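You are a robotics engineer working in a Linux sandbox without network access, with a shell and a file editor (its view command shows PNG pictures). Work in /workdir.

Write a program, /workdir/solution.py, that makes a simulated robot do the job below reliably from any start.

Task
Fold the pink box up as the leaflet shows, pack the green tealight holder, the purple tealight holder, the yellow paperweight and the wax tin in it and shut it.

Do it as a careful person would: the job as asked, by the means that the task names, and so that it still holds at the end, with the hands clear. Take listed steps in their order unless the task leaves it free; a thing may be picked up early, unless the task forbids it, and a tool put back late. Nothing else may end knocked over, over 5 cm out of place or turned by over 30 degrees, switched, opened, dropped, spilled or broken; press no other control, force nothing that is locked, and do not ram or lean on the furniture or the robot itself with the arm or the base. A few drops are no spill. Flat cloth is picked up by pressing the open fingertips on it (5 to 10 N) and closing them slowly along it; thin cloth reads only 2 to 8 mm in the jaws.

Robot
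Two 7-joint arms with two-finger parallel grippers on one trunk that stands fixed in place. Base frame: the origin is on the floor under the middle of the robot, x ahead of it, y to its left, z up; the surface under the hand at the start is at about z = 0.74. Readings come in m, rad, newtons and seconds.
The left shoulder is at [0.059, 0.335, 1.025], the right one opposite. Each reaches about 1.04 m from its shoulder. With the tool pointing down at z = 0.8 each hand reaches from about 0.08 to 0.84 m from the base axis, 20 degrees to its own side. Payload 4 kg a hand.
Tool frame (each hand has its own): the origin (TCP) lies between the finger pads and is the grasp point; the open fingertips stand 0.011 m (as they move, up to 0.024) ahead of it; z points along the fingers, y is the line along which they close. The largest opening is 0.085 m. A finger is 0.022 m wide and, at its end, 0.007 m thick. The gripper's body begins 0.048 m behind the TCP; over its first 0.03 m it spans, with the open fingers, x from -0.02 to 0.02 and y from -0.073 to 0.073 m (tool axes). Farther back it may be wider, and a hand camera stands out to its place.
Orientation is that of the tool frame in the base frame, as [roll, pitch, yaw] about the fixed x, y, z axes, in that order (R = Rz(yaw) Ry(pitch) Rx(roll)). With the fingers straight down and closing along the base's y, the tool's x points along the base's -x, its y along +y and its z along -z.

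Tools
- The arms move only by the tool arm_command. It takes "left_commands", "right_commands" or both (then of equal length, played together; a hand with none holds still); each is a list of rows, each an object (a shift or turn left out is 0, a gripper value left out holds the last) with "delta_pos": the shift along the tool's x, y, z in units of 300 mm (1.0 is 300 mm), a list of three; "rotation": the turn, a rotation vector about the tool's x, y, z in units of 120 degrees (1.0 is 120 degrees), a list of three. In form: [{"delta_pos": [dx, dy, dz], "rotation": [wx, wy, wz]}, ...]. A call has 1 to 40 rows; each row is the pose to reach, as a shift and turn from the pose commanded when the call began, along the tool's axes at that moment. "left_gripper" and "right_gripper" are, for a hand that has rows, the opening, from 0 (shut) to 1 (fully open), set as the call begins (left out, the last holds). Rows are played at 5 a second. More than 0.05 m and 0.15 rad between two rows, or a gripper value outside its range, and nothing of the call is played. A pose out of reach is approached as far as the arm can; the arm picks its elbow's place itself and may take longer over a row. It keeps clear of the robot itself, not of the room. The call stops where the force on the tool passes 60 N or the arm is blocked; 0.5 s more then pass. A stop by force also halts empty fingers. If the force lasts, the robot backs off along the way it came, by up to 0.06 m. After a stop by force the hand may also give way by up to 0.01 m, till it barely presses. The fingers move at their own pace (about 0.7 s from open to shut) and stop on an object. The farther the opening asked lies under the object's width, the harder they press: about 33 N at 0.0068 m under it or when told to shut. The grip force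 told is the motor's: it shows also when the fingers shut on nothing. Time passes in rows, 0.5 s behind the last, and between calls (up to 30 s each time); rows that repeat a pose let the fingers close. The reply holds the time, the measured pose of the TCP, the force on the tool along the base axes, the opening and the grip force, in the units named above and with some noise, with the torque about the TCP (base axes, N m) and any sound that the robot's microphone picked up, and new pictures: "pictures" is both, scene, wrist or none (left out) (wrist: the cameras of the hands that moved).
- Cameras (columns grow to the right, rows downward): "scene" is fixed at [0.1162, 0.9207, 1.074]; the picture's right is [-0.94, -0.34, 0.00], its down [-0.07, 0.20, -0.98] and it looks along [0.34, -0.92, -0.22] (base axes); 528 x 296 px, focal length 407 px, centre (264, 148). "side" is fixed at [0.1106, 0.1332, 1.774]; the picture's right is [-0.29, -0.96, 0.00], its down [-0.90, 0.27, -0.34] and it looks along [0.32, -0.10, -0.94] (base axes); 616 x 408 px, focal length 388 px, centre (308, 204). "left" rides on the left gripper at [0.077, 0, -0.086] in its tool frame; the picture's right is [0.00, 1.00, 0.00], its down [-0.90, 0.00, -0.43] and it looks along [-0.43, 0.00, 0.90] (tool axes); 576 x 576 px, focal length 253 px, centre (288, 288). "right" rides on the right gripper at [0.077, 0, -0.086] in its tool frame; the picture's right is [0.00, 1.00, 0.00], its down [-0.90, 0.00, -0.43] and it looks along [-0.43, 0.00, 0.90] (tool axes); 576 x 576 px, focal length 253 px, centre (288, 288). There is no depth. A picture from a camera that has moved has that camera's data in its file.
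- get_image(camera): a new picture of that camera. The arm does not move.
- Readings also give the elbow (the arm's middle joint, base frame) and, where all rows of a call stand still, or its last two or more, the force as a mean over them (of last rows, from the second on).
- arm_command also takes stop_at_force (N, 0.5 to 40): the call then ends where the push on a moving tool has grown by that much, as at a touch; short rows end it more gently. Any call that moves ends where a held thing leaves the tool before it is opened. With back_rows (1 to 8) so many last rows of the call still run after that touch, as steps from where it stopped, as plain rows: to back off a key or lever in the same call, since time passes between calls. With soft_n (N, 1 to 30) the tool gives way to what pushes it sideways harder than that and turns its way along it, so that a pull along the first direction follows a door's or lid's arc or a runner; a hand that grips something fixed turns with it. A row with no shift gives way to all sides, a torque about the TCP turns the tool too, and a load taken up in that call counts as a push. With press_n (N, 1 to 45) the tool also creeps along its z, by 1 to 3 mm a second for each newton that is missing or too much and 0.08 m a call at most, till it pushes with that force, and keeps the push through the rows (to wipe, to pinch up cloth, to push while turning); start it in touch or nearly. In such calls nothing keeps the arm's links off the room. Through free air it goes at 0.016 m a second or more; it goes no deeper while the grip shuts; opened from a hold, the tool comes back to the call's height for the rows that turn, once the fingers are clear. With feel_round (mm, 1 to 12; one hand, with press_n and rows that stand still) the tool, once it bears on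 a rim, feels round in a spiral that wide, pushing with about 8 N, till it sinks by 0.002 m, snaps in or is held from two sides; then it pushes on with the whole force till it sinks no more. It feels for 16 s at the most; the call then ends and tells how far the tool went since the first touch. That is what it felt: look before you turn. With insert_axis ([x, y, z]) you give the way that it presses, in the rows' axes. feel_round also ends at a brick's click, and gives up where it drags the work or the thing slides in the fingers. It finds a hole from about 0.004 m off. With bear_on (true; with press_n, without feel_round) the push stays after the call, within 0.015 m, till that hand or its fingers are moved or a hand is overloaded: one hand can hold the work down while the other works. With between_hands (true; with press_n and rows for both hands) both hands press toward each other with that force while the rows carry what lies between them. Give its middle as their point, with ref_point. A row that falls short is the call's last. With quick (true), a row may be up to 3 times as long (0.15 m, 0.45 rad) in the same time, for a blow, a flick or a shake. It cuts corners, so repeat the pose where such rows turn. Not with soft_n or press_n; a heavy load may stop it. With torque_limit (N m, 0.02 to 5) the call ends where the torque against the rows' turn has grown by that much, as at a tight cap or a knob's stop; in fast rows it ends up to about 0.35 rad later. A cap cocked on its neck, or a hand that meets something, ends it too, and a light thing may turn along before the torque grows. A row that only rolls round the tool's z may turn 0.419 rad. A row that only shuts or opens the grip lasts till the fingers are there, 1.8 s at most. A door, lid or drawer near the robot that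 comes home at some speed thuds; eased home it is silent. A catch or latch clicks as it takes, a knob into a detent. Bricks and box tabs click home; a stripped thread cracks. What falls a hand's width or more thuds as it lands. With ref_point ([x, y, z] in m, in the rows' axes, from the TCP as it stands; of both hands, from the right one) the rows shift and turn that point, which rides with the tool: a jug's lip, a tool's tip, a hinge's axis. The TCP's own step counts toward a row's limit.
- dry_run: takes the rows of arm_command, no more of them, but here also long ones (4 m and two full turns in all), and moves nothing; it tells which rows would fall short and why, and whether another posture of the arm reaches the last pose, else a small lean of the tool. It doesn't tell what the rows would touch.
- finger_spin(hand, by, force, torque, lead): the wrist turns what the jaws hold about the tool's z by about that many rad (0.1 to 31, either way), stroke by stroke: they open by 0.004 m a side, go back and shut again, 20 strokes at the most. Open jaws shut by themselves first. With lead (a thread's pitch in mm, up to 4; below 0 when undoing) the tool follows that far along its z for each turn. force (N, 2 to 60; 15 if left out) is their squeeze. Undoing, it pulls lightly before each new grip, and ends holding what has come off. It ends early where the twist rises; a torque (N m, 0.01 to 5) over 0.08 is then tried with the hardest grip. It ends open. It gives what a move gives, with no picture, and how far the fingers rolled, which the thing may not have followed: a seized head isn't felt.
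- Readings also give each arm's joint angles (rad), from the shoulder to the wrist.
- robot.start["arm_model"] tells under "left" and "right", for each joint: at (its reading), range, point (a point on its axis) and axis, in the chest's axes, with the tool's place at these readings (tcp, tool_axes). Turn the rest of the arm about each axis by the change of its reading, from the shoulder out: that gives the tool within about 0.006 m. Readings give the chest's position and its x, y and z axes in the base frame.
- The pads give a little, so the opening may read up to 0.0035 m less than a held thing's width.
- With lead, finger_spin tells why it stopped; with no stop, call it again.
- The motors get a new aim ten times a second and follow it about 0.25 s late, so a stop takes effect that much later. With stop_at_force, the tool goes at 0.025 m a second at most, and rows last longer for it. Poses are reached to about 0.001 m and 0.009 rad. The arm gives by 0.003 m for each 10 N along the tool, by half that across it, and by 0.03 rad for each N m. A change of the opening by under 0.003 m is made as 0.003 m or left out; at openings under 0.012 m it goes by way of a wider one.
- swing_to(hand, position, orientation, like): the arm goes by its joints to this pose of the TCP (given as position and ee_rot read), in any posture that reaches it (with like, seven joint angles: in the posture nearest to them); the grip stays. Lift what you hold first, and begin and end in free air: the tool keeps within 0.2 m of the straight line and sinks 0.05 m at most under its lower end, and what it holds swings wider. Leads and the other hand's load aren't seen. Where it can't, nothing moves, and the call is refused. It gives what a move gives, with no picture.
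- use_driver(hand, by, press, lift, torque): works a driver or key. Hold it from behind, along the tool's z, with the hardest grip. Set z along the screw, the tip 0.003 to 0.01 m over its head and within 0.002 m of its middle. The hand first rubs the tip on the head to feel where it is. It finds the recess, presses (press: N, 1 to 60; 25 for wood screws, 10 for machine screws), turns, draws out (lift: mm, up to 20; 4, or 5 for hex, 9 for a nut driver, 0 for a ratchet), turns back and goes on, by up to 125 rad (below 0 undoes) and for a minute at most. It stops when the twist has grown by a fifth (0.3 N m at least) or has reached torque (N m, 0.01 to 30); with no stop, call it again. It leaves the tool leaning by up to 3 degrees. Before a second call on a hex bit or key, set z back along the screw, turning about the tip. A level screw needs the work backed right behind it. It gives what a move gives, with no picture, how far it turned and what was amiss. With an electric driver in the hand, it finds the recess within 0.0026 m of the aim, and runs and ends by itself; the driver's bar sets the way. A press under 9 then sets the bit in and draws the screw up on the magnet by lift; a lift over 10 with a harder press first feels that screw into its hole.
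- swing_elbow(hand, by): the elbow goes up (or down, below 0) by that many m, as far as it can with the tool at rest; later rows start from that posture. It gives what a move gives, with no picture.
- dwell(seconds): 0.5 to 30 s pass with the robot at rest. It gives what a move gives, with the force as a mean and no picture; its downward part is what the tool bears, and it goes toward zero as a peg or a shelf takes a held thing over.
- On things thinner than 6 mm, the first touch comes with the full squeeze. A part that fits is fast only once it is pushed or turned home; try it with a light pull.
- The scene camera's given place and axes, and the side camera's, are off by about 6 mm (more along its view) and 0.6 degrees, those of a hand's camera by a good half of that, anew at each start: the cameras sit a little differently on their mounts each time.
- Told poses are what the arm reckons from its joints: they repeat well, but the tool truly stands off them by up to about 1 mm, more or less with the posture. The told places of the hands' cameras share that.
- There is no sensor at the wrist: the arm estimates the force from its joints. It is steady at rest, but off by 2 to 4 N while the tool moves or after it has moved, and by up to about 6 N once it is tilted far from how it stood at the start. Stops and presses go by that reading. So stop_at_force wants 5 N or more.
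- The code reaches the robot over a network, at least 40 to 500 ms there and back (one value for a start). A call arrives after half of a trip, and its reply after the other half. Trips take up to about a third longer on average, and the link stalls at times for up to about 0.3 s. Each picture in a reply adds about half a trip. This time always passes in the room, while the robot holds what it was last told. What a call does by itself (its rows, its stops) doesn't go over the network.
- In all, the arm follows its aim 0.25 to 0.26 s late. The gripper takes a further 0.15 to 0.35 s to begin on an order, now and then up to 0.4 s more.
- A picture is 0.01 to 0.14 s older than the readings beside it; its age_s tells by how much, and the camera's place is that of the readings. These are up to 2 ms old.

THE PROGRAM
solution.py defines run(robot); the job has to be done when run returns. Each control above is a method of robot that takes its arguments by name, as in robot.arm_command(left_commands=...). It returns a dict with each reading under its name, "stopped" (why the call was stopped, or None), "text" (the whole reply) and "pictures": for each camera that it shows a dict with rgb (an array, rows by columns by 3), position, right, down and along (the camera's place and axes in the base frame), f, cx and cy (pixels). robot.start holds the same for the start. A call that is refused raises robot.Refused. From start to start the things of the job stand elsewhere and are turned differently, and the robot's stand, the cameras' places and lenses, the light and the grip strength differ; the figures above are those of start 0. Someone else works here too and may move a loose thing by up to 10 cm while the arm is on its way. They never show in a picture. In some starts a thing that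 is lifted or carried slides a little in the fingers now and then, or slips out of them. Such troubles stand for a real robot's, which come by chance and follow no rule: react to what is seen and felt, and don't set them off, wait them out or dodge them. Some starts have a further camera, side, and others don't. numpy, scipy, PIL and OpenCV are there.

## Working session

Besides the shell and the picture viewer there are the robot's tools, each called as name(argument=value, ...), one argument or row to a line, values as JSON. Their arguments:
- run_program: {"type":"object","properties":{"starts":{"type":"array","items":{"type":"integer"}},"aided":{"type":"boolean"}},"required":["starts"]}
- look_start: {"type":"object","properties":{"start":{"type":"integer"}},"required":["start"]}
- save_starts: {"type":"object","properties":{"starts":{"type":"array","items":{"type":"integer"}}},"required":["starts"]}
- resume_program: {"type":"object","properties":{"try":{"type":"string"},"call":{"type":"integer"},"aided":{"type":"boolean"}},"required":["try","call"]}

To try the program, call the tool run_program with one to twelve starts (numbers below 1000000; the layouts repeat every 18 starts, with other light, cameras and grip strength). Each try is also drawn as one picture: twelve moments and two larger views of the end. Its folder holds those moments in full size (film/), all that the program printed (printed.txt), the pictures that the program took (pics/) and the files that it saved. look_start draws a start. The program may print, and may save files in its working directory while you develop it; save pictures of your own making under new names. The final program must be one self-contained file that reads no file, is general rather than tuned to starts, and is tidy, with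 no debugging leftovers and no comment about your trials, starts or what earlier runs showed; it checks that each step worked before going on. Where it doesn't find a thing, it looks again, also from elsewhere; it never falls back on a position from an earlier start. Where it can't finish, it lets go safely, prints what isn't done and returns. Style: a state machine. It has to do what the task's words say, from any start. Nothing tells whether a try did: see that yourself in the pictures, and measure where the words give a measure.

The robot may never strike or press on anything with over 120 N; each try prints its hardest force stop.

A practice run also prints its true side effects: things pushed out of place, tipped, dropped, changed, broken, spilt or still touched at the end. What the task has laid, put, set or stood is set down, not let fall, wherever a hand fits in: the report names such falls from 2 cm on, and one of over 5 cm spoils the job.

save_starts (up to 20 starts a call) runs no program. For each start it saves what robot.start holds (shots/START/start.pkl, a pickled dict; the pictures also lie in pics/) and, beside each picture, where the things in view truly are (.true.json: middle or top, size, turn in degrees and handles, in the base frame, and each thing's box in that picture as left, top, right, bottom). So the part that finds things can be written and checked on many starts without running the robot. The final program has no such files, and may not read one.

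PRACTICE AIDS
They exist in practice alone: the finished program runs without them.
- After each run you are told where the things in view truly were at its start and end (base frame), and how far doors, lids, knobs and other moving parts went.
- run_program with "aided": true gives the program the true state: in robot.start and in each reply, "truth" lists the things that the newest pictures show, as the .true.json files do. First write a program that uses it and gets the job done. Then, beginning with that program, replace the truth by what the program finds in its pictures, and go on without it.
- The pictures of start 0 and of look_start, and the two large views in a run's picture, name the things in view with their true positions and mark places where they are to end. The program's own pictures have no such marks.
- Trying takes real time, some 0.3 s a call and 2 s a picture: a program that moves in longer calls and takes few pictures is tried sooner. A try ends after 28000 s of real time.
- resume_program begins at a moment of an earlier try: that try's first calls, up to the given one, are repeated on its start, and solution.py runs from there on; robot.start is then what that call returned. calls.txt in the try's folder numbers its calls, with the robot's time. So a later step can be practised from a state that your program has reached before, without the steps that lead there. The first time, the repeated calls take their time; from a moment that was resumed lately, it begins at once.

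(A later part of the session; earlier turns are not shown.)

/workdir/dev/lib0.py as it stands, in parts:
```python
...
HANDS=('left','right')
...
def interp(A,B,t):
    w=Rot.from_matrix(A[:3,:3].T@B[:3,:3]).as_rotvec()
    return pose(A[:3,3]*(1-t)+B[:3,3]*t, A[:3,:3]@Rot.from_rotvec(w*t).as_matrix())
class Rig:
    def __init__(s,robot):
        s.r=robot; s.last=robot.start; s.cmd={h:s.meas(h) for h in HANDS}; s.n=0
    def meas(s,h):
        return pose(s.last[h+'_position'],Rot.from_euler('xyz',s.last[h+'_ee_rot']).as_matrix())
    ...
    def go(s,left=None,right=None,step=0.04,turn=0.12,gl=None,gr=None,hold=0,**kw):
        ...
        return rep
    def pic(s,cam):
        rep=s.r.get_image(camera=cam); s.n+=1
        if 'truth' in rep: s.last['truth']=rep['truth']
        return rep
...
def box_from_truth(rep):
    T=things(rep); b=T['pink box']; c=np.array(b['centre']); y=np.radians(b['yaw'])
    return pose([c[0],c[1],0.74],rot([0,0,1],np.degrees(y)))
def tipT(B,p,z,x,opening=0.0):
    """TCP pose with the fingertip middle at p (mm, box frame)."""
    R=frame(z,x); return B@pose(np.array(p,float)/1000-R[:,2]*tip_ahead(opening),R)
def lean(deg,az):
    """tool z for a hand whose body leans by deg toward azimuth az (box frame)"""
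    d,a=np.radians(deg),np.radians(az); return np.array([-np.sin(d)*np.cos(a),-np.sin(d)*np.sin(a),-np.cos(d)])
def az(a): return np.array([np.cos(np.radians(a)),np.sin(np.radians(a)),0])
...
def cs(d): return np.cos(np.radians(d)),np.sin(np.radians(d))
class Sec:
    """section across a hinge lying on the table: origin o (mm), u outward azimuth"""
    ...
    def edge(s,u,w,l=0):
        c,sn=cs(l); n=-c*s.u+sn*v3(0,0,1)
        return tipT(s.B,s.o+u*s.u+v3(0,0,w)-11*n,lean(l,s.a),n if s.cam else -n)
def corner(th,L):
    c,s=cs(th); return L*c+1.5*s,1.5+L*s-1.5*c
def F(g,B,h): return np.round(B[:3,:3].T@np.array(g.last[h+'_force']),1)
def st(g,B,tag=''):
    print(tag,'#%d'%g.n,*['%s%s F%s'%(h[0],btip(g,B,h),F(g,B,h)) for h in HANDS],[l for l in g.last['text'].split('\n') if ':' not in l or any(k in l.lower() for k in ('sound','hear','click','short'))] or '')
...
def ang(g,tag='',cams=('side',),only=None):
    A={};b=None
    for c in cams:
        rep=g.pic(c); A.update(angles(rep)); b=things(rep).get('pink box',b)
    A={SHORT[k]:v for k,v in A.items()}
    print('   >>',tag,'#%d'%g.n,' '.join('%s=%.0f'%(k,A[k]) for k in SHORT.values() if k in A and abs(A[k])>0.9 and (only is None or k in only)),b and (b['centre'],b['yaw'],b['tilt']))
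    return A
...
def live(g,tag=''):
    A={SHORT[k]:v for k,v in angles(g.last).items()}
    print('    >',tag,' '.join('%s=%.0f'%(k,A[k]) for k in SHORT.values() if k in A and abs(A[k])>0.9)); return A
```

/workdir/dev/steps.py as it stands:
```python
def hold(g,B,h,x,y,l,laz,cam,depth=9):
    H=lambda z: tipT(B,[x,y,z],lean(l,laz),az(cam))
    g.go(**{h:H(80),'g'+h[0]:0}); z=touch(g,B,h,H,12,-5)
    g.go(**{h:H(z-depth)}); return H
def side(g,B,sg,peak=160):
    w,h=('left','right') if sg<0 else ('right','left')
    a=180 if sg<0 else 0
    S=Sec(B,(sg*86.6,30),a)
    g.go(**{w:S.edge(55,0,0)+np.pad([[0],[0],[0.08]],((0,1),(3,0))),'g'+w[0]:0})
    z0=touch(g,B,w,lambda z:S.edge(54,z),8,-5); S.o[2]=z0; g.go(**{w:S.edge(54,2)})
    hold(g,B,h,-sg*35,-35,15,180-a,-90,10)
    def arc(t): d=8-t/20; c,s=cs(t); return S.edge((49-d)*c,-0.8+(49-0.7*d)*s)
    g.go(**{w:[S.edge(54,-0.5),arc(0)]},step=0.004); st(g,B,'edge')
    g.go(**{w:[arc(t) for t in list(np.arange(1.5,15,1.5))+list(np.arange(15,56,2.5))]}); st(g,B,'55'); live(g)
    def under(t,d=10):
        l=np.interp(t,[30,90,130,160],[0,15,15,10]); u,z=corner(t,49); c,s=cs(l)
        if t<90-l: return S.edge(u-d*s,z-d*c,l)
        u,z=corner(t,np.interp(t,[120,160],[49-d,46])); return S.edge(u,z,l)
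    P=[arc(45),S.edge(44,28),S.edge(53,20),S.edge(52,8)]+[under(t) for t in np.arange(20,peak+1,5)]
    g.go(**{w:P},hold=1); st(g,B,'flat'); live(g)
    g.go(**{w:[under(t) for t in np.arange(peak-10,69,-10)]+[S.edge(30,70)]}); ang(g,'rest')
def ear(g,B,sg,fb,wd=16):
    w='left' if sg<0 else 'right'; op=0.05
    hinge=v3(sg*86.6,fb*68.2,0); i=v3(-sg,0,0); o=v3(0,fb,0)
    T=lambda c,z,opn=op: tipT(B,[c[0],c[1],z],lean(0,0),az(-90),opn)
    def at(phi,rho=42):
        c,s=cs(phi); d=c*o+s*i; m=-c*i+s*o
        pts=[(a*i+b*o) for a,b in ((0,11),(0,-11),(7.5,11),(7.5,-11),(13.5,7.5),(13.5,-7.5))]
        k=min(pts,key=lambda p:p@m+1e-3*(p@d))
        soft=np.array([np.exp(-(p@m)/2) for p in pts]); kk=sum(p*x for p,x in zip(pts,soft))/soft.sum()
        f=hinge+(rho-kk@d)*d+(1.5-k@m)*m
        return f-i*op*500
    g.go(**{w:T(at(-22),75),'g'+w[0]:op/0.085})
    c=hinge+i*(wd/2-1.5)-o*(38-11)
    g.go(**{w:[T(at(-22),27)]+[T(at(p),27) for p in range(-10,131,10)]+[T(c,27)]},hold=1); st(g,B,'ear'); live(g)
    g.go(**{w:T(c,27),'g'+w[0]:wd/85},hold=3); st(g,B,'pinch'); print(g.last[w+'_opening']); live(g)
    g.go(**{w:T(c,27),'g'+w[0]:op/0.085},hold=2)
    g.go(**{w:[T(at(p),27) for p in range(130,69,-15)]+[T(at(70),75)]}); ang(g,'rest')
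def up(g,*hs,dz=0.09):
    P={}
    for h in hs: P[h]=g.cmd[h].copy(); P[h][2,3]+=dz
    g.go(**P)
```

run_program(
  starts=[7],
  aided=true,
)

```text
start 7: the program ran to its end; ended at 98 s after 41 calls; force stops 0; side effects: post box is still touched; picture: runs/013_start7/film.png
truly, at the start (base frame, m): pink box middle [0.427, 0.036, 0.741], turned -103.0 degrees; green tealight holder middle [0.514, 0.244, 0.751], turned 124.0 degrees; pink box inside top [0.429, 0.035, 0.743], turned -103.0 degrees; purple tealight holder middle [0.476, -0.268, 0.751], turned -67.0 degrees; yellow paperweight middle [0.383, -0.204, 0.749], turned 157.0 degrees; wax tin middle [0.367, 0.279, 0.749], turned -1.0 degrees; pink box right back ear middle [0.495, -0.094, 0.741], turned to 0.0 degrees (shut 90.0, open 0.0); pink box right lid wing middle [0.59, -0.106, 0.741], turned to 0.0 degrees (shut 90.0, open 0.0); pink box left side middle [0.453, 0.144, 0.741], turned to 0.0 degrees (shut 90.0, open 0.0); pink box left front ear middle [0.358, 0.166, 0.741], turned to -0.0 degrees (shut 90.0, open 0.0); pink box left back ear middle [0.546, 0.122, 0.741], turned to 0.0 degrees (shut 90.0, open 0.0); pink box right side middle [0.402, -0.073, 0.741], turned to 0.0 degrees (shut 90.0, open 0.0); pink box back wall middle [0.521, 0.014, 0.741], turned to -0.0 degrees (shut 90.0, open 0.0); pink box lid middle [0.61, -0.007, 0.741], turned to 0.0 degrees (shut 90.0, open 0.0); pink box left lid wing middle [0.635, 0.09, 0.741], turned to 0.0 degrees (shut 90.0, open 0.0); pink box lid flap middle [0.694, -0.027, 0.741], turned to 0.0 degrees (shut 90.0, open 0.0)
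truly, at the end (base frame, m): pink box middle [0.429, 0.036, 0.741], turned -103.0 degrees; green tealight holder middle [0.514, 0.244, 0.751], turned 124.0 degrees; pink box inside top [0.431, 0.035, 0.743], turned -103.0 degrees; purple tealight holder middle [0.476, -0.268, 0.751], turned -67.0 degrees; yellow paperweight middle [0.383, -0.204, 0.749], turned 157.0 degrees; wax tin middle [0.367, 0.279, 0.749], turned -1.0 degrees; pink box left side middle [0.449, 0.126, 0.765], turned to 76.6 degrees (shut 90.0, open 0.0); pink box right back ear middle [0.5, -0.08, 0.764], turned to -11.4 degrees (shut 90.0, open 0.0); pink box front wall middle [0.335, 0.057, 0.742], turned to 0.2 degrees (shut 90.0, open 0.0); pink box left front ear middle [0.357, 0.155, 0.763], turned to -16.6 degrees (shut 90.0, open 0.0); pink box wall top middle [0.308, 0.063, 0.742], turned to -0.0 degrees (shut 90.0, open 0.0); pink box right side middle [0.409, -0.054, 0.765], turned to 76.6 degrees (shut 90.0, open 0.0); pink box inner wall middle [0.281, 0.069, 0.742], turned to -0.0 degrees (shut 90.0, open 0.0); pink box back wall middle [0.523, 0.014, 0.742], turned to 0.1 degrees (shut 90.0, open 0.0); pink box right lid wing middle [0.592, -0.104, 0.742], turned to 0.0 degrees (shut 90.0, open 0.0); pink box left back ear middle [0.543, 0.112, 0.763], turned to -16.6 degrees (shut 90.0, open 0.0)
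truly, parts that move: pink box right back ear turns from 90 (shut) to 0 (open) degrees: 0 at the start, -30.7 to 0.1 on the way, -11.4 at the end; pink box right lid wing turns from 90 (shut) to 0 (open) degrees: 0 at the start, 0 to 0 on the way, 0 at the end; pink box left side turns from 90 (shut) to 0 (open) degrees: 0 at the start, 0 to 148.3 on the way, 76.6 at the end; pink box left front ear turns from 90 (shut) to 0 (open) degrees: -0 at the start, -30.7 to -0 on the way, -16.6 at the end; pink box left back ear turns from 90 (shut) to 0 (open) degrees: 0 at the start, -30.6 to 0 on the way, -16.6 at the end; pink box right side turns from 90 (shut) to 0 (open) degrees: 0 at the start, 0 to 148.3 on the way, 76.6 at the end; pink box back wall turns from 90 (shut) to 0 (open) degrees: -0 at the start, -0 to 0.1 on the way, 0.1 at the end; pink box lid turns from 90 (shut) to 0 (open) degrees: 0 at the start, 0 to 0 on the way, 0 at the end
edge #9 l[-147.3   30.4   -0.3] F[-13.3  -0.1   2.8] r[ 35.1 -34.5   2.5] F[ 7.4 -0.  21.8] 
55 #10 l[-128.9   31.    38.4] F[-9.3 -0.7  4.7] r[ 35.3 -34.5   2.4] F[ 7.7  0.1 21.7] 
    >  Ls=52
flat #11 l[-61.6  30.6  22.3] F[-12.3  -3.1  12.4] r[ 35.1 -34.4   2.5] F[ 7.5  0.3 21.7] 
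    >  Ls=148 LF=-31 LB=-31
   >> rest #13 Ls=77 LF=-17 LB=-17 ([0.428, 0.035, 0.741], -104.0, 0)
edge #24 l[-35.3 -34.8   2.1] F[-3.2 -3.7 22.6] r[147.7  29.6  -0.2] F[15.7 -0.5  7.3] 
55 #25 l[-35.9 -34.6   2.1] F[-4.  -3.2 22.6] r[129.   30.9  38.1] F[12.6  0.6  7.7] 
    >  Ls=77 Rs=51 LF=-17 LB=-17
flat #26 l[-36.3 -34.3   2. ] F[-4.7 -2.5 22. ] r[61.6 31.  21.8] F[16.5 -0.7 12.1] 
    >  Ls=77 Rs=148 LF=-17 RF=-31 LB=-17 RB=-31
   >> rest #28 Ls=77 Rs=77 LF=-17 RF=-16 LB=-17 RB=-16 ([0.429, 0.037, 0.741], -103.0, 0)
ear #31 l[-35.4 -34.    2.1] F[-3.9 -2.1 22.2] r[ 79.7 -40.8  26.9] F[ 1.  -0.1  0.9] 
    >  Ls=77 Rs=77 LF=-17 RF=-11 LB=-17 RB=-15
pinch #32 l[-35.4 -34.    2.1] F[-4.  -1.9 22.3] r[ 80.  -41.1  23.9] F[1.9 0.4 0.9] 
0.0163
    >  Ls=77 Rs=89 LF=-17 RF=-11 LB=-17 RB=-15
   >> rest #35 Ls=77 Rs=77 LF=-17 RF=-11 LB=-17 RB=-15 ([0.429, 0.036, 0.741], -103.0, 0)
ear #37 l[-35.  -33.8   2.1] F[-3.3 -1.6 22. ] r[79.6 40.9 27. ] F[ 1.3  0.8 -0.8] 
    >  Ls=77 Rs=77 LF=-17 RF=-11 LB=-17 RB=-11
pinch #38 l[-35.  -33.8   2.1] F[-3.4 -1.7 22. ] r[80.1 40.4 24.1] F[2.8 0.4 0.1] 
0.016
    >  Ls=77 Rs=90 LF=-17 RF=-12 LB=-17 RB=-11
   >> rest #41 Ls=77 Rs=77 LF=-17 LB=-17 RB=-11 ([0.429, 0.036, 0.741], -103.0, 0)
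```

```bash
cd /workdir
python3 - <<'E'
s=open('dev/steps.py').read()
s=s.replace("def side(g,B,sg,peak=160):","def side(g,B,sg,peak=140):")
s=s.replace("hold(g,B,h,-sg*35,-35,15,180-a,-90,10)","hold(g,B,h,-sg*40,-35,15,180-a,-90,10)")
s=s.replace("f=hinge+(rho-kk@d)*d+(1.5-k@m)*m","f=hinge+(rho-kk@d)*d+(1.5-k@m)*m-i*np.interp(phi,[0,130],[10,3])")
s=s.replace("at(-22)","at(-25)")
s=s.replace("; st(g,B,'edge')","").replace("st(g,B,'55'); live(g)","").replace("st(g,B,'ear'); ","").replace("st(g,B,'pinch'); print(g.last[w+'_opening']); ","")
s=s.replace("g.go(**{w:[T(at(p),27) for p in range(130,69,-15)]+[T(at(70),75)]}); ang(g,'rest')","g.go(**{w:[T(at(p),27) for p in range(130,69,-15)]+[T(at(70),85)]}); live(g,'rest')")
s=s.replace("g.go(**{w:T(at(-25),75),","g.go(**{w:T(at(-25),85),")
s+='''
def front_up(g,B,w,z0):
    S=Sec(B,(0,-71.6),-90,True,z0); L=104
    g.go(**{w:S.edge(L+6,80),'g'+w[0]:0})
    def arc(t): d=6-t/20; c,s=cs(t); return S.edge((L-d)*c,-0.8+(L-0.7*d)*s)
    g.go(**{w:[S.edge(L+6,8),S.edge(L+6,-0.3)]}); g.go(**{w:arc(0)},step=0.004); st(g,B,'edge')
    g.go(**{w:[arc(t) for t in list(np.arange(0.8,8,0.8))+list(np.arange(8,20,1.5))]}); st(g,B); live(g)
    g.go(**{w:[arc(t) for t in list(np.arange(20,46,2))]}); st(g,B); live(g)
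    g.go(**{w:[arc(38),S.edge(L*0.9,62),S.edge(L+6,45),S.edge(L+6,12)]}); live(g,'rel')
    def under(t,d=12): u,z=corner(t,L); return S.edge(u,z-d)
    g.go(**{w:[under(t) for t in range(14,80,5)]}); st(g,B); live(g)
    g.go(**{w:[under(t) for t in range(70,39,-10)]+[S.edge(L,70),S.edge(L,130)]}); ang(g,'rest')
def roll(g,B,w,cam=0):
    def T(y,z,l,op):
        c,s=cs(l); return tipT(B,[0,y-op/2*c,z-op/2*s],lean(l,-90),az(cam),op/1000)
    G='g'+w[0]
    g.go(**{w:T(-175,130,5,48),G:48/85})
    g.go(**{w:[T(-175,60,5,48),T(-150,62,5,48),T(-130,74,10,48),T(-110,82,15,48),T(-90,85,20,48),T(-75,85,25,48)]},step=0.01); st(g,B); live(g)
    for y,z,l,op in ((-55,80,25,48),(-42,70,25,48),(-30,55,25,48),(-28,42,18,47),(-32,30,12,42),(-38,20,8,35),(-49,14,4,24),(-58,12,0,15),(-63.5,12,0,9)):
        g.go(**{w:T(y,z,l,op),G:op/85},step=0.005,hold=1); st(g,B,str((y,z,g.last[w+'_opening'],g.last[w+'_finger_force']))); live(g)
    g.go(**{w:T(-57,12,0,22),G:22/85},hold=2); live(g,'open')
    g.go(**{w:T(-57,100,0,22)}); ang(g,'rest',('side',w))
'''
open('dev/steps.py','w').write(s)
E
cat > dev/e4.py <<'E'
def run(robot):
    g=Rig(robot); B=box_from_truth(robot.start)
    side(g,B,-1)
    up(g,'left','right'); g.go(left=tipT(B,[-150,0,120],lean(0,0),az(-90)))
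    side(g,B,1)
    g.go(right=tipT(B,[150,0,100],lean(0,0),az(-90)))
    ear(g,B,1,-1); ear(g,B,1,1)
    up(g,'left'); g.go(left=tipT(B,[-150,0,120],lean(0,0),az(-90)))
    B=box_from_truth(g.pic('side'))
    hold(g,B,'right',40,-20,10,0,-90)
    ear(g,B,-1,1); ear(g,B,-1,-1); ang(g,'ears',('side','scene'))
E
cat dev/lib0.py dev/steps.py dev/e4.py > solution.py
```

```text
(no output)
```

run_program(
  starts=[7],
  aided=true,
)

```text
start 7: the program ran to its end; ended at 130 s after 58 calls; force stops 0; side effects: post box is still touched; picture: runs/014_start7/film.png
truly, at the start (base frame, m): pink box middle [0.427, 0.036, 0.741], turned -103.0 degrees; green tealight holder middle [0.514, 0.244, 0.751], turned 124.0 degrees; pink box inside top [0.429, 0.035, 0.743], turned -103.0 degrees; purple tealight holder middle [0.476, -0.268, 0.751], turned -67.0 degrees; yellow paperweight middle [0.383, -0.204, 0.749], turned 157.0 degrees; wax tin middle [0.367, 0.279, 0.749], turned -1.0 degrees; pink box right back ear middle [0.495, -0.094, 0.741], turned to 0.0 degrees (shut 90.0, open 0.0); pink box right lid wing middle [0.59, -0.106, 0.741], turned to 0.0 degrees (shut 90.0, open 0.0); pink box left side middle [0.453, 0.144, 0.741], turned to 0.0 degrees (shut 90.0, open 0.0); pink box left front ear middle [0.358, 0.166, 0.741], turned to -0.0 degrees (shut 90.0, open 0.0); pink box left back ear middle [0.546, 0.122, 0.741], turned to 0.0 degrees (shut 90.0, open 0.0); pink box right side middle [0.402, -0.073, 0.741], turned to 0.0 degrees (shut 90.0, open 0.0); pink box back wall middle [0.521, 0.014, 0.741], turned to -0.0 degrees (shut 90.0, open 0.0); pink box lid middle [0.61, -0.007, 0.741], turned to 0.0 degrees (shut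 90.0, open 0.0); pink box left lid wing middle [0.635, 0.09, 0.741], turned to 0.0 degrees (shut 90.0, open 0.0); pink box lid flap middle [0.694, -0.027, 0.741], turned to 0.0 degrees (shut 90.0, open 0.0)
truly, at the end (base frame, m): pink box middle [0.43, 0.037, 0.741], turned -103.0 degrees; green tealight holder middle [0.514, 0.244, 0.751], turned 124.0 degrees; pink box inside top [0.432, 0.036, 0.743], turned -103.0 degrees; yellow paperweight middle [0.383, -0.204, 0.749], turned 157.0 degrees; wax tin middle [0.367, 0.279, 0.749], turned -1.0 degrees; pink box right front ear middle [0.347, -0.014, 0.775], turned to 86.9 degrees (shut 90.0, open 0.0); pink box right side middle [0.409, -0.056, 0.765], turned to 70.0 degrees (shut 90.0, open 0.0); pink box left front ear middle [0.377, 0.117, 0.774], turned to 87.0 degrees (shut 90.0, open 0.0); pink box front wall middle [0.336, 0.058, 0.742], turned to 0.0 degrees (shut 90.0, open 0.0); pink box right back ear middle [0.483, -0.046, 0.774], turned to 88.1 degrees (shut 90.0, open 0.0); pink box wall top middle [0.309, 0.064, 0.742], turned to -0.0 degrees (shut 90.0, open 0.0); pink box left side middle [0.451, 0.129, 0.765], turned to 70.5 degrees (shut 90.0, open 0.0); pink box back wall middle [0.524, 0.016, 0.741], turned to 0.1 degrees (shut 90.0, open 0.0); pink box inner wall middle [0.282, 0.07, 0.742], turned to -0.0 degrees (shut 90.0, open 0.0); pink box left back ear middle [0.513, 0.089, 0.774], turned to 86.4 degrees (shut 90.0, open 0.0); pink box lid middle [0.613, -0.004, 0.742], turned to -0.0 degrees (shut 90.0, open 0.0)
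truly, parts that move: pink box right back ear turns from 90 (shut) to 0 (open) degrees: 0 at the start, -1.8 to 163.3 on the way, 88.1 at the end; pink box right lid wing turns from 90 (shut) to 0 (open) degrees: 0 at the start, 0 to 0 on the way, 0 at the end; pink box left side turns from 90 (shut) to 0 (open) degrees: 0 at the start, 0 to 135.8 on the way, 70.5 at the end; pink box left front ear turns from 90 (shut) to 0 (open) degrees: -0 at the start, -2.4 to 162.3 on the way, 87 at the end; pink box left back ear turns from 90 (shut) to 0 (open) degrees: 0 at the start, -2.4 to 161.5 on the way, 86.4 at the end; pink box right side turns from 90 (shut) to 0 (open) degrees: 0 at the start, 0 to 135.5 on the way, 70 at the end; pink box back wall turns from 90 (shut) to 0 (open) degrees: -0 at the start, -0 to 0.1 on the way, 0.1 at the end; pink box lid turns from 90 (shut) to 0 (open) degrees: 0 at the start, 0 to 0 on the way, -0 at the end
flat #11 l[-67.7  30.5  28.8] F[-5.6 -0.9  1.7] r[ 39.6 -34.8   2.6] F[ 8.  -1.6 22.1] 
    >  Ls=136 LF=-2 LB=-2
   >> rest #13 Ls=70 LF=-1 LB=-1 ([0.428, 0.035, 0.741], -104.0, 0)
flat #26 l[-41.  -33.7   2.1] F[-4.  -1.9 22.1] r[68.2 29.7 27.7] F[ 8.1 -1.9  3.2] 
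    >  Ls=70 Rs=136 LF=-1 RF=-2 LB=-1 RB=-2
   >> rest #28 Ls=70 Rs=70 LF=-1 RF=-1 LB=-1 RB=-1 ([0.43, 0.037, 0.741], -103.0, 0)
    >  Ls=70 Rs=73 LF=-1 RF=134 LB=-1 RB=-1
    >  Ls=70 Rs=90 LF=-1 RF=162 LB=-1 RB=-1
    > rest Ls=70 Rs=70 LF=-1 RF=87 LB=-1 RB=-1
    >  Ls=70 Rs=70 LF=-1 RF=87 LB=-1 RB=138
    >  Ls=70 Rs=88 LF=-1 RF=87 LB=-1 RB=163
    > rest Ls=70 Rs=70 LF=-1 RF=87 LB=-1 RB=88
    >  Ls=72 Rs=70 LF=-1 RF=87 LB=135 RB=88
    >  Ls=92 Rs=70 LF=-1 RF=87 LB=162 RB=88
    > rest Ls=70 Rs=70 RF=87 LB=86 RB=88
    >  Ls=73 Rs=70 LF=134 RF=87 LB=86 RB=88
    >  Ls=92 Rs=70 LF=162 RF=87 LB=86 RB=88
    > rest Ls=70 Rs=70 LF=87 RF=87 LB=86 RB=88
   >> ears #58 Ls=70 Rs=70 LF=87 RF=87 LB=86 RB=88 ([0.43, 0.037, 0.741], -103.0, 0)
```

```bash
cd /workdir; python3 - <<'E'
s=open('dev/lib0.py').read()
s=s.replace("s.r=robot; s.last=robot.start; s.cmd","s.r=robot; s.last=robot.start if 'left_position' in robot.start else {**robot.dwell(seconds=0.5),**robot.start}; s.cmd")
s=s.replace("    def pic(s,cam):","    def sync(s): s.cmd={h:s.meas(h) for h in HANDS}\n    def pic(s,cam):")
open('dev/lib0.py','w').write(s)
E
cat > dev/e5.py <<'E'
def run(robot):
    g=Rig(robot); up(g,'right'); g.sync(); B=box_from_truth(g.pic('side'))
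    g.go(left=tipT(B,[-60,-170,120],lean(0,0),az(0)))
    hold(g,B,'right',40,45,15,45,-45)
    front_up(g,B,'left',-0.5)
    roll(g,B,'left')
E
cat dev/lib0.py dev/steps.py dev/e5.py > solution.py; cat runs/014_start7/calls.txt | tail -3
```

```text
56 129.5 s arm_command
57 129.7 s get_image
58 130.1 s get_image
```

resume_program(
  try="014_start7",
  call=58,
  aided=true,
)

```text
start 7: the program ran to its end; ended at 189 s after 31 calls; force stops 0; side effects: post box right back ear is still touched; picture: runs/015_start7/film.png
truly, at the start (base frame, m): pink box middle [0.427, 0.036, 0.741], turned -103.0 degrees; green tealight holder middle [0.514, 0.244, 0.751], turned 124.0 degrees; pink box inside top [0.429, 0.035, 0.743], turned -103.0 degrees; purple tealight holder middle [0.476, -0.268, 0.751], turned -67.0 degrees; yellow paperweight middle [0.383, -0.204, 0.749], turned 157.0 degrees; wax tin middle [0.367, 0.279, 0.749], turned -1.0 degrees; pink box right back ear middle [0.495, -0.094, 0.741], turned to 0.0 degrees (shut 90.0, open 0.0); pink box right lid wing middle [0.59, -0.106, 0.741], turned to 0.0 degrees (shut 90.0, open 0.0); pink box left side middle [0.453, 0.144, 0.741], turned to 0.0 degrees (shut 90.0, open 0.0); pink box left front ear middle [0.358, 0.166, 0.741], turned to -0.0 degrees (shut 90.0, open 0.0); pink box left back ear middle [0.546, 0.122, 0.741], turned to 0.0 degrees (shut 90.0, open 0.0); pink box right side middle [0.402, -0.073, 0.741], turned to 0.0 degrees (shut 90.0, open 0.0); pink box back wall middle [0.521, 0.014, 0.741], turned to -0.0 degrees (shut 90.0, open 0.0); pink box lid middle [0.61, -0.007, 0.741], turned to 0.0 degrees (shut 90.0, open 0.0); pink box left lid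 wing middle [0.635, 0.09, 0.741], turned to 0.0 degrees (shut 90.0, open 0.0); pink box lid flap middle [0.694, -0.027, 0.741], turned to 0.0 degrees (shut 90.0, open 0.0)
truly, at the end (base frame, m): pink box middle [0.429, 0.021, 0.741], turned -106.0 degrees; green tealight holder middle [0.514, 0.244, 0.751], turned 124.0 degrees; pink box inside top [0.431, 0.021, 0.743], turned -106.0 degrees; purple tealight holder middle [0.476, -0.268, 0.751], turned -67.0 degrees; yellow paperweight middle [0.383, -0.204, 0.749], turned 157.0 degrees; wax tin middle [0.367, 0.279, 0.749], turned -1.0 degrees; pink box right back ear middle [0.481, -0.055, 0.765], turned to 85.3 degrees (shut 90.0, open 0.0); pink box back wall middle [0.522, -0.006, 0.741], turned to 0.2 degrees (shut 90.0, open 0.0); pink box right side middle [0.405, -0.061, 0.766], turned to 92.0 degrees (shut 90.0, open 0.0); pink box left back ear middle [0.516, 0.068, 0.774], turned to 86.3 degrees (shut 90.0, open 0.0); pink box left front ear middle [0.381, 0.105, 0.775], turned to 86.9 degrees (shut 90.0, open 0.0); pink box right front ear middle [0.347, -0.014, 0.765], turned to 87.7 degrees (shut 90.0, open 0.0); pink box front wall middle [0.337, 0.048, 0.743], turned to 2.4 degrees (shut 90.0, open 0.0); pink box left side middle [0.456, 0.112, 0.765], turned to 70.3 degrees (shut 90.0, open 0.0); pink box wall top middle [0.31, 0.056, 0.744], turned to -1.1 degrees (shut 90.0, open 0.0); pink box inner wall middle [0.284, 0.063, 0.744], turned to -0.7 degrees (shut 90.0, open 0.0)
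truly, parts that move: pink box right back ear turns from 90 (shut) to 0 (open) degrees: 0 at the start, -1.8 to 163.3 on the way, 85.3 at the end; pink box right lid wing turns from 90 (shut) to 0 (open) degrees: 0 at the start, 0 to 0 on the way, 0 at the end; pink box left side turns from 90 (shut) to 0 (open) degrees: 0 at the start, 0 to 135.8 on the way, 70.3 at the end; pink box left front ear turns from 90 (shut) to 0 (open) degrees: -0 at the start, -2.4 to 162.3 on the way, 86.9 at the end; pink box left back ear turns from 90 (shut) to 0 (open) degrees: 0 at the start, -2.4 to 161.5 on the way, 86.3 at the end; pink box right side turns from 90 (shut) to 0 (open) degrees: 0 at the start, 0 to 135.5 on the way, 92 at the end; pink box back wall turns from 90 (shut) to 0 (open) degrees: -0 at the start, -0 to 2.1 on the way, 0.2 at the end; pink box lid turns from 90 (shut) to 0 (open) degrees: 0 at the start, -0.1 to 0 on the way, -0.1 at the end
edge #10 l[   0.1 -182.5   -0.3] F[-0.3 -3.8  3.1] r[38.8 46.1  9.7] F[ 2.5 -1.6 16.1] 
 #11 l[  -1.  -178.6   30. ] F[-0.6 -4.5 -0.2] r[39.3 48.3  9.7] F[ 2.   0.9 16. ] 
    >  Ls=70 Rs=92 LF=87 RF=87 LB=86 RB=86 fw=8 top=5 in=4 bw=2
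 #12 l[   0.1 -155.2   69.6] F[-0.2  0.5  0.7] r[38.7 46.5  9.7] F[ 1.4 -1.  16.2] 
    >  Ls=70 Rs=92 LF=87 RF=88 LB=86 RB=86 fw=2 top=-1
    > rel Ls=70 Rs=92 LF=87 RF=88 LB=86 RB=86 fw=2 top=-1
 #14 l[   0.  -104.3   90.7] F[ 0.7 -0.4  0.1] r[38.7 46.7  9.7] F[ 1.5 -0.6 16. ] 
    >  Ls=70 Rs=92 LF=87 RF=88 LB=86 RB=86 fw=2 top=-1
   >> rest #16 Ls=70 Rs=92 LF=87 RF=88 LB=86 RB=86 fw=2 ([0.429, 0.021, 0.741], -106.0, 0)
 #18 l[  0.  -97.1  74.7] F[ 0.5 -0.7 -1.5] r[38.7 46.8  9.7] F[ 1.1 -0.3 16. ] 
    >  Ls=70 Rs=92 LF=87 RF=88 LB=86 RB=86 fw=2 top=-1
(-55, 80, 0.0483, 0.0) #19 l[ -0.4 -76.7  70.1] F[ 0.5 -0.7 -1.6] r[38.7 46.8  9.7] F[ 1.  -0.5 15.9] 
    >  Ls=70 Rs=92 LF=87 RF=88 LB=86 RB=86 fw=2 top=-1
(-42, 70, 0.0483, 0.0) #20 l[ -0.2 -64.3  59.9] F[ 0.5  0.  -1.6] r[38.6 46.9  9.7] F[ 1.2 -0.4 16.2] 
    >  Ls=70 Rs=92 LF=87 RF=88 LB=86 RB=86 fw=2 top=-1
(-30, 55, 0.0483, 0.0) #21 l[  0.8 -51.5  45. ] F[ 0.8  0.7 -0.9] r[38.6 46.9  9.7] F[ 1.2 -0.3 15.8] 
    >  Ls=70 Rs=92 LF=87 RF=88 LB=86 RB=86 fw=2 top=-1
(-28, 42, 0.0483, 0.1) #22 l[  0.  -50.7  34.9] F[-0.8  0.7 -1.2] r[38.6 46.9  9.7] F[ 1.2 -0.1 16. ] 
    >  Ls=70 Rs=92 LF=87 RF=88 LB=86 RB=86 fw=2 top=-1
(-32, 30, 0.0425, 0.1) #23 l[ -0.2 -53.1  25.2] F[-0.1 -1.  -0.9] r[38.6 46.9  9.7] F[ 1.1 -0.4 15.8] 
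    >  Ls=70 Rs=92 LF=87 RF=88 LB=86 RB=85 fw=2 top=-1
(-38, 20, 0.0357, 0.1) #24 l[ -0.5 -55.7  17.2] F[ 0.3  0.2 -0.7] r[38.6 46.9  9.6] F[ 1.  -0.3 15.9] 
    >  Ls=70 Rs=92 LF=87 RF=88 LB=86 RB=85 fw=2 top=-1
(-49, 14, 0.0245, 0.1) #25 l[ -0.5 -61.   13.5] F[-0.3  1.5 -0.1] r[38.5 46.9  9.6] F[ 1.1 -0.4 16. ] 
    >  Ls=70 Rs=92 LF=87 RF=88 LB=86 RB=85 fw=2 top=-1
(-58, 12, 0.0156, 0.0) #26 l[  0.2 -65.8  11.6] F[-0.4  0.9 -0.4] r[38.5 46.9  9.6] F[ 1.  -0.4 16. ] 
    >  Ls=70 Rs=92 LF=87 RF=88 LB=86 RB=85 fw=2 top=-1
(-63.5, 12, 0.0088, 0.0) #27 l[  0.3 -68.5  11.7] F[-0.5 -0.4 -0.5] r[38.5 46.9  9.6] F[ 1.2 -0.3 15.8] 
    >  Ls=70 Rs=92 LF=87 RF=88 LB=86 RB=85 fw=2 top=-1
    > open Ls=70 Rs=92 LF=87 RF=88 LB=86 RB=85 fw=2 top=-1
   >> rest #31 Ls=70 Rs=92 LF=87 RF=88 LB=86 RB=85 fw=2 top=-1 ([0.429, 0.021, 0.741], -106.0, 0)
```

```bash
cd /workdir; cat > dev/rect.py <<'E'
import numpy as np, json, cv2, sys
from PIL import Image, ImageDraw
def load(f):
    c=json.load(open(f.replace('.png','.json'))); c={k:np.array(v) for k,v in c.items()}; c['rgb']=np.array(Image.open(f).convert('RGB')); return c
def rectify(c,cx,cy,yaw,x0,x1,y0,y1,s,z=0.743):
    X,Y=np.meshgrid(np.arange(x0,x1,1/s),np.arange(y1,y0,-1/s)); a=np.radians(yaw)
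    P=np.stack([cx+(X*np.cos(a)-Y*np.sin(a))/1000,cy+(X*np.sin(a)+Y*np.cos(a))/1000,X*0+z],-1)-c['position']
    d=P@c['along']; u=c['cx']-0.5+c['f']*(P@c['right'])/d; v=c['cy']-0.5+c['f']*(P@c['down'])/d
    return cv2.remap(c['rgb'],u.astype('f'),v.astype('f'),cv2.INTER_CUBIC)
if __name__=='__main__':
    ims=[]
    for f,y0,y1 in (('runs/003_start17/pics/004_right.png',-190,-40),('runs/003_start17/pics/002_right.png',40,190)):
        im=Image.fromarray(rectify(load(f),0.443,-0.035,-88.2,-150,150,y0,y1,5)); d=ImageDraw.Draw(im)
        for x in range(-150,151,10): d.line([( (x+150)*5,0),((x+150)*5,12 if x%50 else 30)],fill=(0,0,0))
        for y in range(y0,y1+1,10): d.line([(0,(y1-y)*5),(15,(y1-y)*5)],fill=(0,0,0)); d.text((18,(y1-y)*5-5),str(y),fill=(0,0,0))
        ims.append(np.array(im))
    Image.fromarray(np.vstack(ims[::-1])).save('dev/a.png')
E
python3 dev/rect.py
```

```text
(no output)
```

View /workdir/dev/a.png

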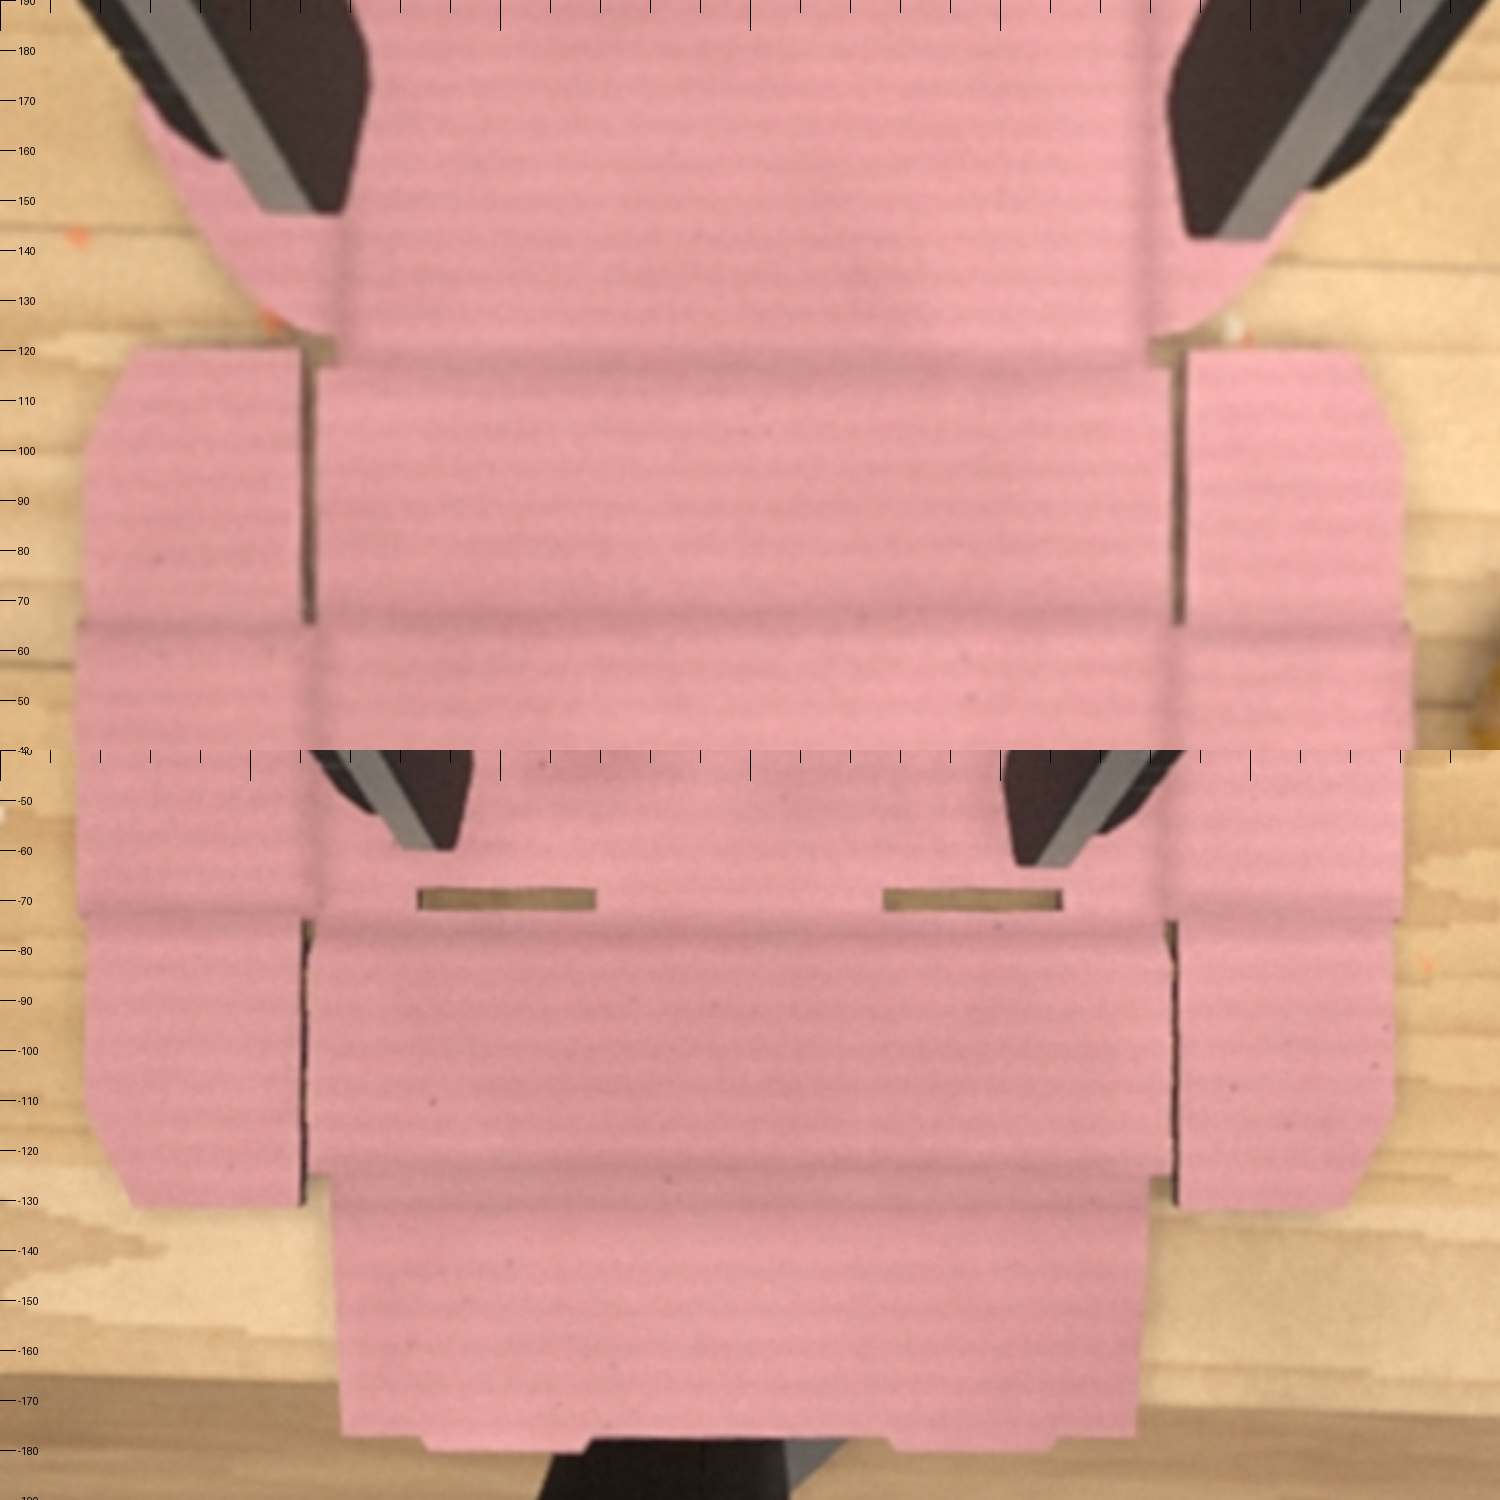

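```bash
cd /workdir
sed -i "s/hold(g,B,'right',40,45,15,45,-45)/hold(g,B,'right',0,35,30,90,180)/" dev/e5.py
sed -i "s/L=104/L=102.5/; s/st(g,B,str((y,z,g.last\[w+'_opening'\],g.last\[w+'_finger_force'\]))); live(g)/print((y,z,round(g.last[w+'_opening']*1000),g.last[w+'_finger_force']),F(g,B,w),snd(g),end=''); live(g)/" dev/steps.py
cat >> dev/lib0.py <<'E'
def snd(g): return [l for l in g.last['text'].split('\n') if not l.startswith(('t:','left_','right_','chest','left joints','right joints'))] or ''
E
cat dev/lib0.py dev/steps.py dev/e5.py > solution.py
```

```text
(no output)
```

resume_program(
  try="014_start7",
  call=58,
  aided=true,
)

```text
start 7: the program ran to its end; ended at 191 s after 31 calls; force stops 0; side effects: post box is still touched; picture: runs/016_start7/film.png
truly, at the start (base frame, m): pink box middle [0.427, 0.036, 0.741], turned -103.0 degrees; green tealight holder middle [0.514, 0.244, 0.751], turned 124.0 degrees; pink box inside top [0.429, 0.035, 0.743], turned -103.0 degrees; purple tealight holder middle [0.476, -0.268, 0.751], turned -67.0 degrees; yellow paperweight middle [0.383, -0.204, 0.749], turned 157.0 degrees; wax tin middle [0.367, 0.279, 0.749], turned -1.0 degrees; pink box right back ear middle [0.495, -0.094, 0.741], turned to 0.0 degrees (shut 90.0, open 0.0); pink box right lid wing middle [0.59, -0.106, 0.741], turned to 0.0 degrees (shut 90.0, open 0.0); pink box left side middle [0.453, 0.144, 0.741], turned to 0.0 degrees (shut 90.0, open 0.0); pink box left front ear middle [0.358, 0.166, 0.741], turned to -0.0 degrees (shut 90.0, open 0.0); pink box left back ear middle [0.546, 0.122, 0.741], turned to 0.0 degrees (shut 90.0, open 0.0); pink box right side middle [0.402, -0.073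, 0.741], turned to 0.0 degrees (shut 90.0, open 0.0); pink box back wall middle [0.521, 0.014, 0.741], turned to -0.0 degrees (shut 90.0, open 0.0); pink box lid middle [0.61, -0.007, 0.741], turned to 0.0 degrees (shut 90.0, open 0.0); pink box left lid wing middle [0.635, 0.09, 0.741], turned to 0.0 degrees (shut 90.0, open 0.0); pink box lid flap middle [0.694, -0.027, 0.741], turned to 0.0 degrees (shut 90.0, open 0.0)
truly, at the end (base frame, m): pink box middle [0.433, 0.037, 0.741], turned -103.0 degrees; green tealight holder middle [0.514, 0.244, 0.751], turned 124.0 degrees; pink box inside top [0.434, 0.037, 0.743], turned -103.0 degrees; purple tealight holder middle [0.476, -0.268, 0.751], turned -67.0 degrees; yellow paperweight middle [0.383, -0.204, 0.749], turned 157.0 degrees; wax tin middle [0.367, 0.279, 0.749], turned -1.0 degrees; pink box back wall middle [0.527, 0.016, 0.741], turned to 0.1 degrees (shut 90.0, open 0.0); pink box left back ear middle [0.516, 0.089, 0.774], turned to 86.3 degrees (shut 90.0, open 0.0); pink box right back ear middle [0.485, -0.045, 0.774], turned to 88.1 degrees (shut 90.0, open 0.0); pink box left side middle [0.453, 0.13, 0.765], turned to 70.4 degrees (shut 90.0, open 0.0); pink box right side middle [0.412, -0.055, 0.765], turned to 70.0 degrees (shut 90.0, open 0.0); pink box right front ear middle [0.35, -0.013, 0.775], turned to 86.8 degrees (shut 90.0, open 0.0); pink box left front ear middle [0.379, 0.118, 0.774], turned to 86.9 degrees (shut 90.0, open 0.0); pink box front wall middle [0.339, 0.058, 0.742], turned to 0.1 degrees (shut 90.0, open 0.0); pink box wall top middle [0.312, 0.065, 0.742], turned to -0.0 degrees (shut 90.0, open 0.0); pink box lid middle [0.615, -0.004, 0.742], turned to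 -0.1 degrees (shut 90.0, open 0.0)
truly, parts that move: pink box right back ear turns from 90 (shut) to 0 (open) degrees: 0 at the start, 0 to 88.1 on the way, 88.1 at the end; pink box right lid wing turns from 90 (shut) to 0 (open) degrees: 0 at the start, 0 to 0 on the way, 0 at the end; pink box left side turns from 90 (shut) to 0 (open) degrees: 0 at the start, 0 to 70.5 on the way, 70.4 at the end; pink box left front ear turns from 90 (shut) to 0 (open) degrees: -0 at the start, -0 to 87 on the way, 86.9 at the end; pink box left back ear turns from 90 (shut) to 0 (open) degrees: 0 at the start, 0 to 86.4 on the way, 86.3 at the end; pink box right side turns from 90 (shut) to 0 (open) degrees: 0 at the start, 0 to 70 on the way, 70 at the end; pink box back wall turns from 90 (shut) to 0 (open) degrees: -0 at the start, -0 to 0.1 on the way, 0.1 at the end; pink box lid turns from 90 (shut) to 0 (open) degrees: 0 at the start, -0.1 to 0 on the way, -0.1 at the end
edge #10 l[  -0.4 -183.    -0.4] F[ 0.2 -7.   4.4] r[-1.1 35.9  3.6] F[ 2.7 -2.  11.8] 
 #11 l[  -0.9 -177.6   29. ] F[ 0.1 -3.  -0.7] r[-1.3 37.   3.5] F[ 1.5 -0.9 10.9] 
    >  Ls=70 Rs=70 LF=87 RF=87 LB=86 RB=88 fw=10 top=6 in=6
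 #12 l[   0.4 -153.    68.1] F[ 1.4 -0.2  0.5] r[-1.4 37.1  3.5] F[ 1.5 -1.1 10.9] 
    >  Ls=70 Rs=70 LF=87 RF=87 LB=86 RB=88
    > rel Ls=70 Rs=70 LF=87 RF=87 LB=86 RB=88
 #14 l[  -0.  -103.2   89.8] F[ 1.8 -1.1 -0.7] r[-1.4 37.1  3.5] F[ 1.6 -1.  11.2] 
    >  Ls=70 Rs=70 LF=87 RF=87 LB=86 RB=88
   >> rest #16 Ls=70 Rs=70 LF=87 RF=87 LB=86 RB=88 ([0.433, 0.037, 0.741], -103.0, 0)
 #18 l[ -0.1 -96.7  74.5] F[ 0.8 -0.2 -3.1] r[-1.5 37.1  3.5] F[ 1.5 -1.  11.4] 
    >  Ls=70 Rs=70 LF=87 RF=87 LB=86 RB=88
(-55, 80, 48, 0.1) [ 0.6 -1.2 -0.6]     >  Ls=70 Rs=70 LF=87 RF=87 LB=86 RB=88
(-42, 70, 48, 0.1) [ 1.   0.3 -0.9]     >  Ls=70 Rs=70 LF=87 RF=87 LB=86 RB=88
(-30, 55, 48, 0.1) [ 1.3 -1.1 -1.9]     >  Ls=70 Rs=70 LF=87 RF=87 LB=86 RB=88
(-28, 42, 48, 0.1) [-0.6 -0.4 -1.6]     >  Ls=70 Rs=70 LF=87 RF=87 LB=86 RB=88
(-32, 30, 42, 0.0) [-0.8 -1.  -0.7]     >  Ls=70 Rs=70 LF=87 RF=87 LB=86 RB=88
(-38, 20, 36, 0.1) [ 0.5 -0.2 -0.8]     >  Ls=70 Rs=70 LF=87 RF=87 LB=86 RB=88
(-49, 14, 24, 0.1) [-0.8  0.7 -1.3]     >  Ls=70 Rs=70 LF=87 RF=87 LB=86 RB=88
(-58, 12, 16, 0.0) [-1.1  0.4 -0.6]     >  Ls=70 Rs=70 LF=87 RF=87 LB=86 RB=88
(-63.5, 12, 9, 0.1) [-0.4  0.7 -1.2]     >  Ls=70 Rs=70 LF=87 RF=87 LB=86 RB=88
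    > open Ls=70 Rs=70 LF=87 RF=87 LB=86 RB=88
   >> rest #31 Ls=70 Rs=70 LF=87 RF=87 LB=86 RB=88 ([0.433, 0.037, 0.741], -103.0, 0)
```

```bash
cd /workdir; python3 - <<'E'
s=open('dev/steps.py').read()
s=s[:s.index('def front_up')]
s+='''
def crimp(g,B,w,S,L,top,d0=8):
    g.go(**{w:S.edge(L+7,80),'g'+w[0]:0})
    def arc(t): d=d0-t/20; c,s=cs(t); return S.edge((L-d)*c,-0.8+(L-0.7*d)*s)
    g.go(**{w:[S.edge(L+7,8),S.edge(L+7,-0.3)]}); g.go(**{w:arc(0)},step=0.004); st(g,B,'edge')
    g.go(**{w:[arc(t) for t in list(np.arange(1.5,15,1.5))+list(np.arange(15,36,2.5))]}); st(g,B); live(g)
    g.go(**{w:[arc(t) for t in list(np.arange(37.5,top+1,2.5))]}); st(g,B); live(g)
    c,s=cs(top-25)
    g.go(**{w:[arc(top-10),arc(top-20),S.edge((L+6)*c,(L+3)*s),S.edge(L+6,L+10),S.edge(L+10,90)]}); live(g,'rel')
def roll(g,B,w,cam=0):
    def T(y,z,l,op):
        c,s=cs(l); return tipT(B,[0,y-op/2*c,z-op/2*s],lean(l,-90),az(cam),op/1000)
    G='g'+w[0]
    g.go(**{w:T(-192,90,0,48),G:48/85})
    g.go(**{w:[T(-192,8,0,48)]})
    g.go(**{w:[T(-184,10,0,48),T(-179,16,0,48),T(-167,37,0,48),T(-147,57,5,48),T(-118,73,10,48)]},step=0.008); st(g,B); live(g)
    for y,z,l,op in ((-86,82,18,48),(-54,78,25,48),(-38,67,25,48),(-30,55,25,48),(-28,42,18,47),(-32,30,12,42),(-38,20,8,35),(-49,14,4,24),(-58,12,0,15),(-63.5,12,0,9)):
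        g.go(**{w:T(y,z,l,op),G:op/85},step=0.005,hold=1); print((y,z,round(g.last[w+'_opening']*1000),g.last[w+'_finger_force']),F(g,B,w),snd(g),end=''); A=live(g)
        if A.get('fw',90)<20: return
    g.go(**{w:T(-57,12,0,22),G:22/85},hold=2); live(g,'open')
    g.go(**{w:T(-57,100,0,22)}); ang(g,'rest',('side',w))
'''
open('dev/steps.py','w').write(s)
E
cat > dev/e5.py <<'E'
def run(robot):
    g=Rig(robot); up(g,'right'); g.sync(); B=box_from_truth(g.pic('side'))
    g.go(left=tipT(B,[-60,-170,120],lean(0,0),az(0)))
    hold(g,B,'right',0,35,25,90,180,12)
    crimp(g,B,'left',Sec(B,(0,-124),-90,True,-0.5),49,75)
    roll(g,B,'left')
E
cat dev/lib0.py dev/steps.py dev/e5.py > solution.py
```

```text
(no output)
```

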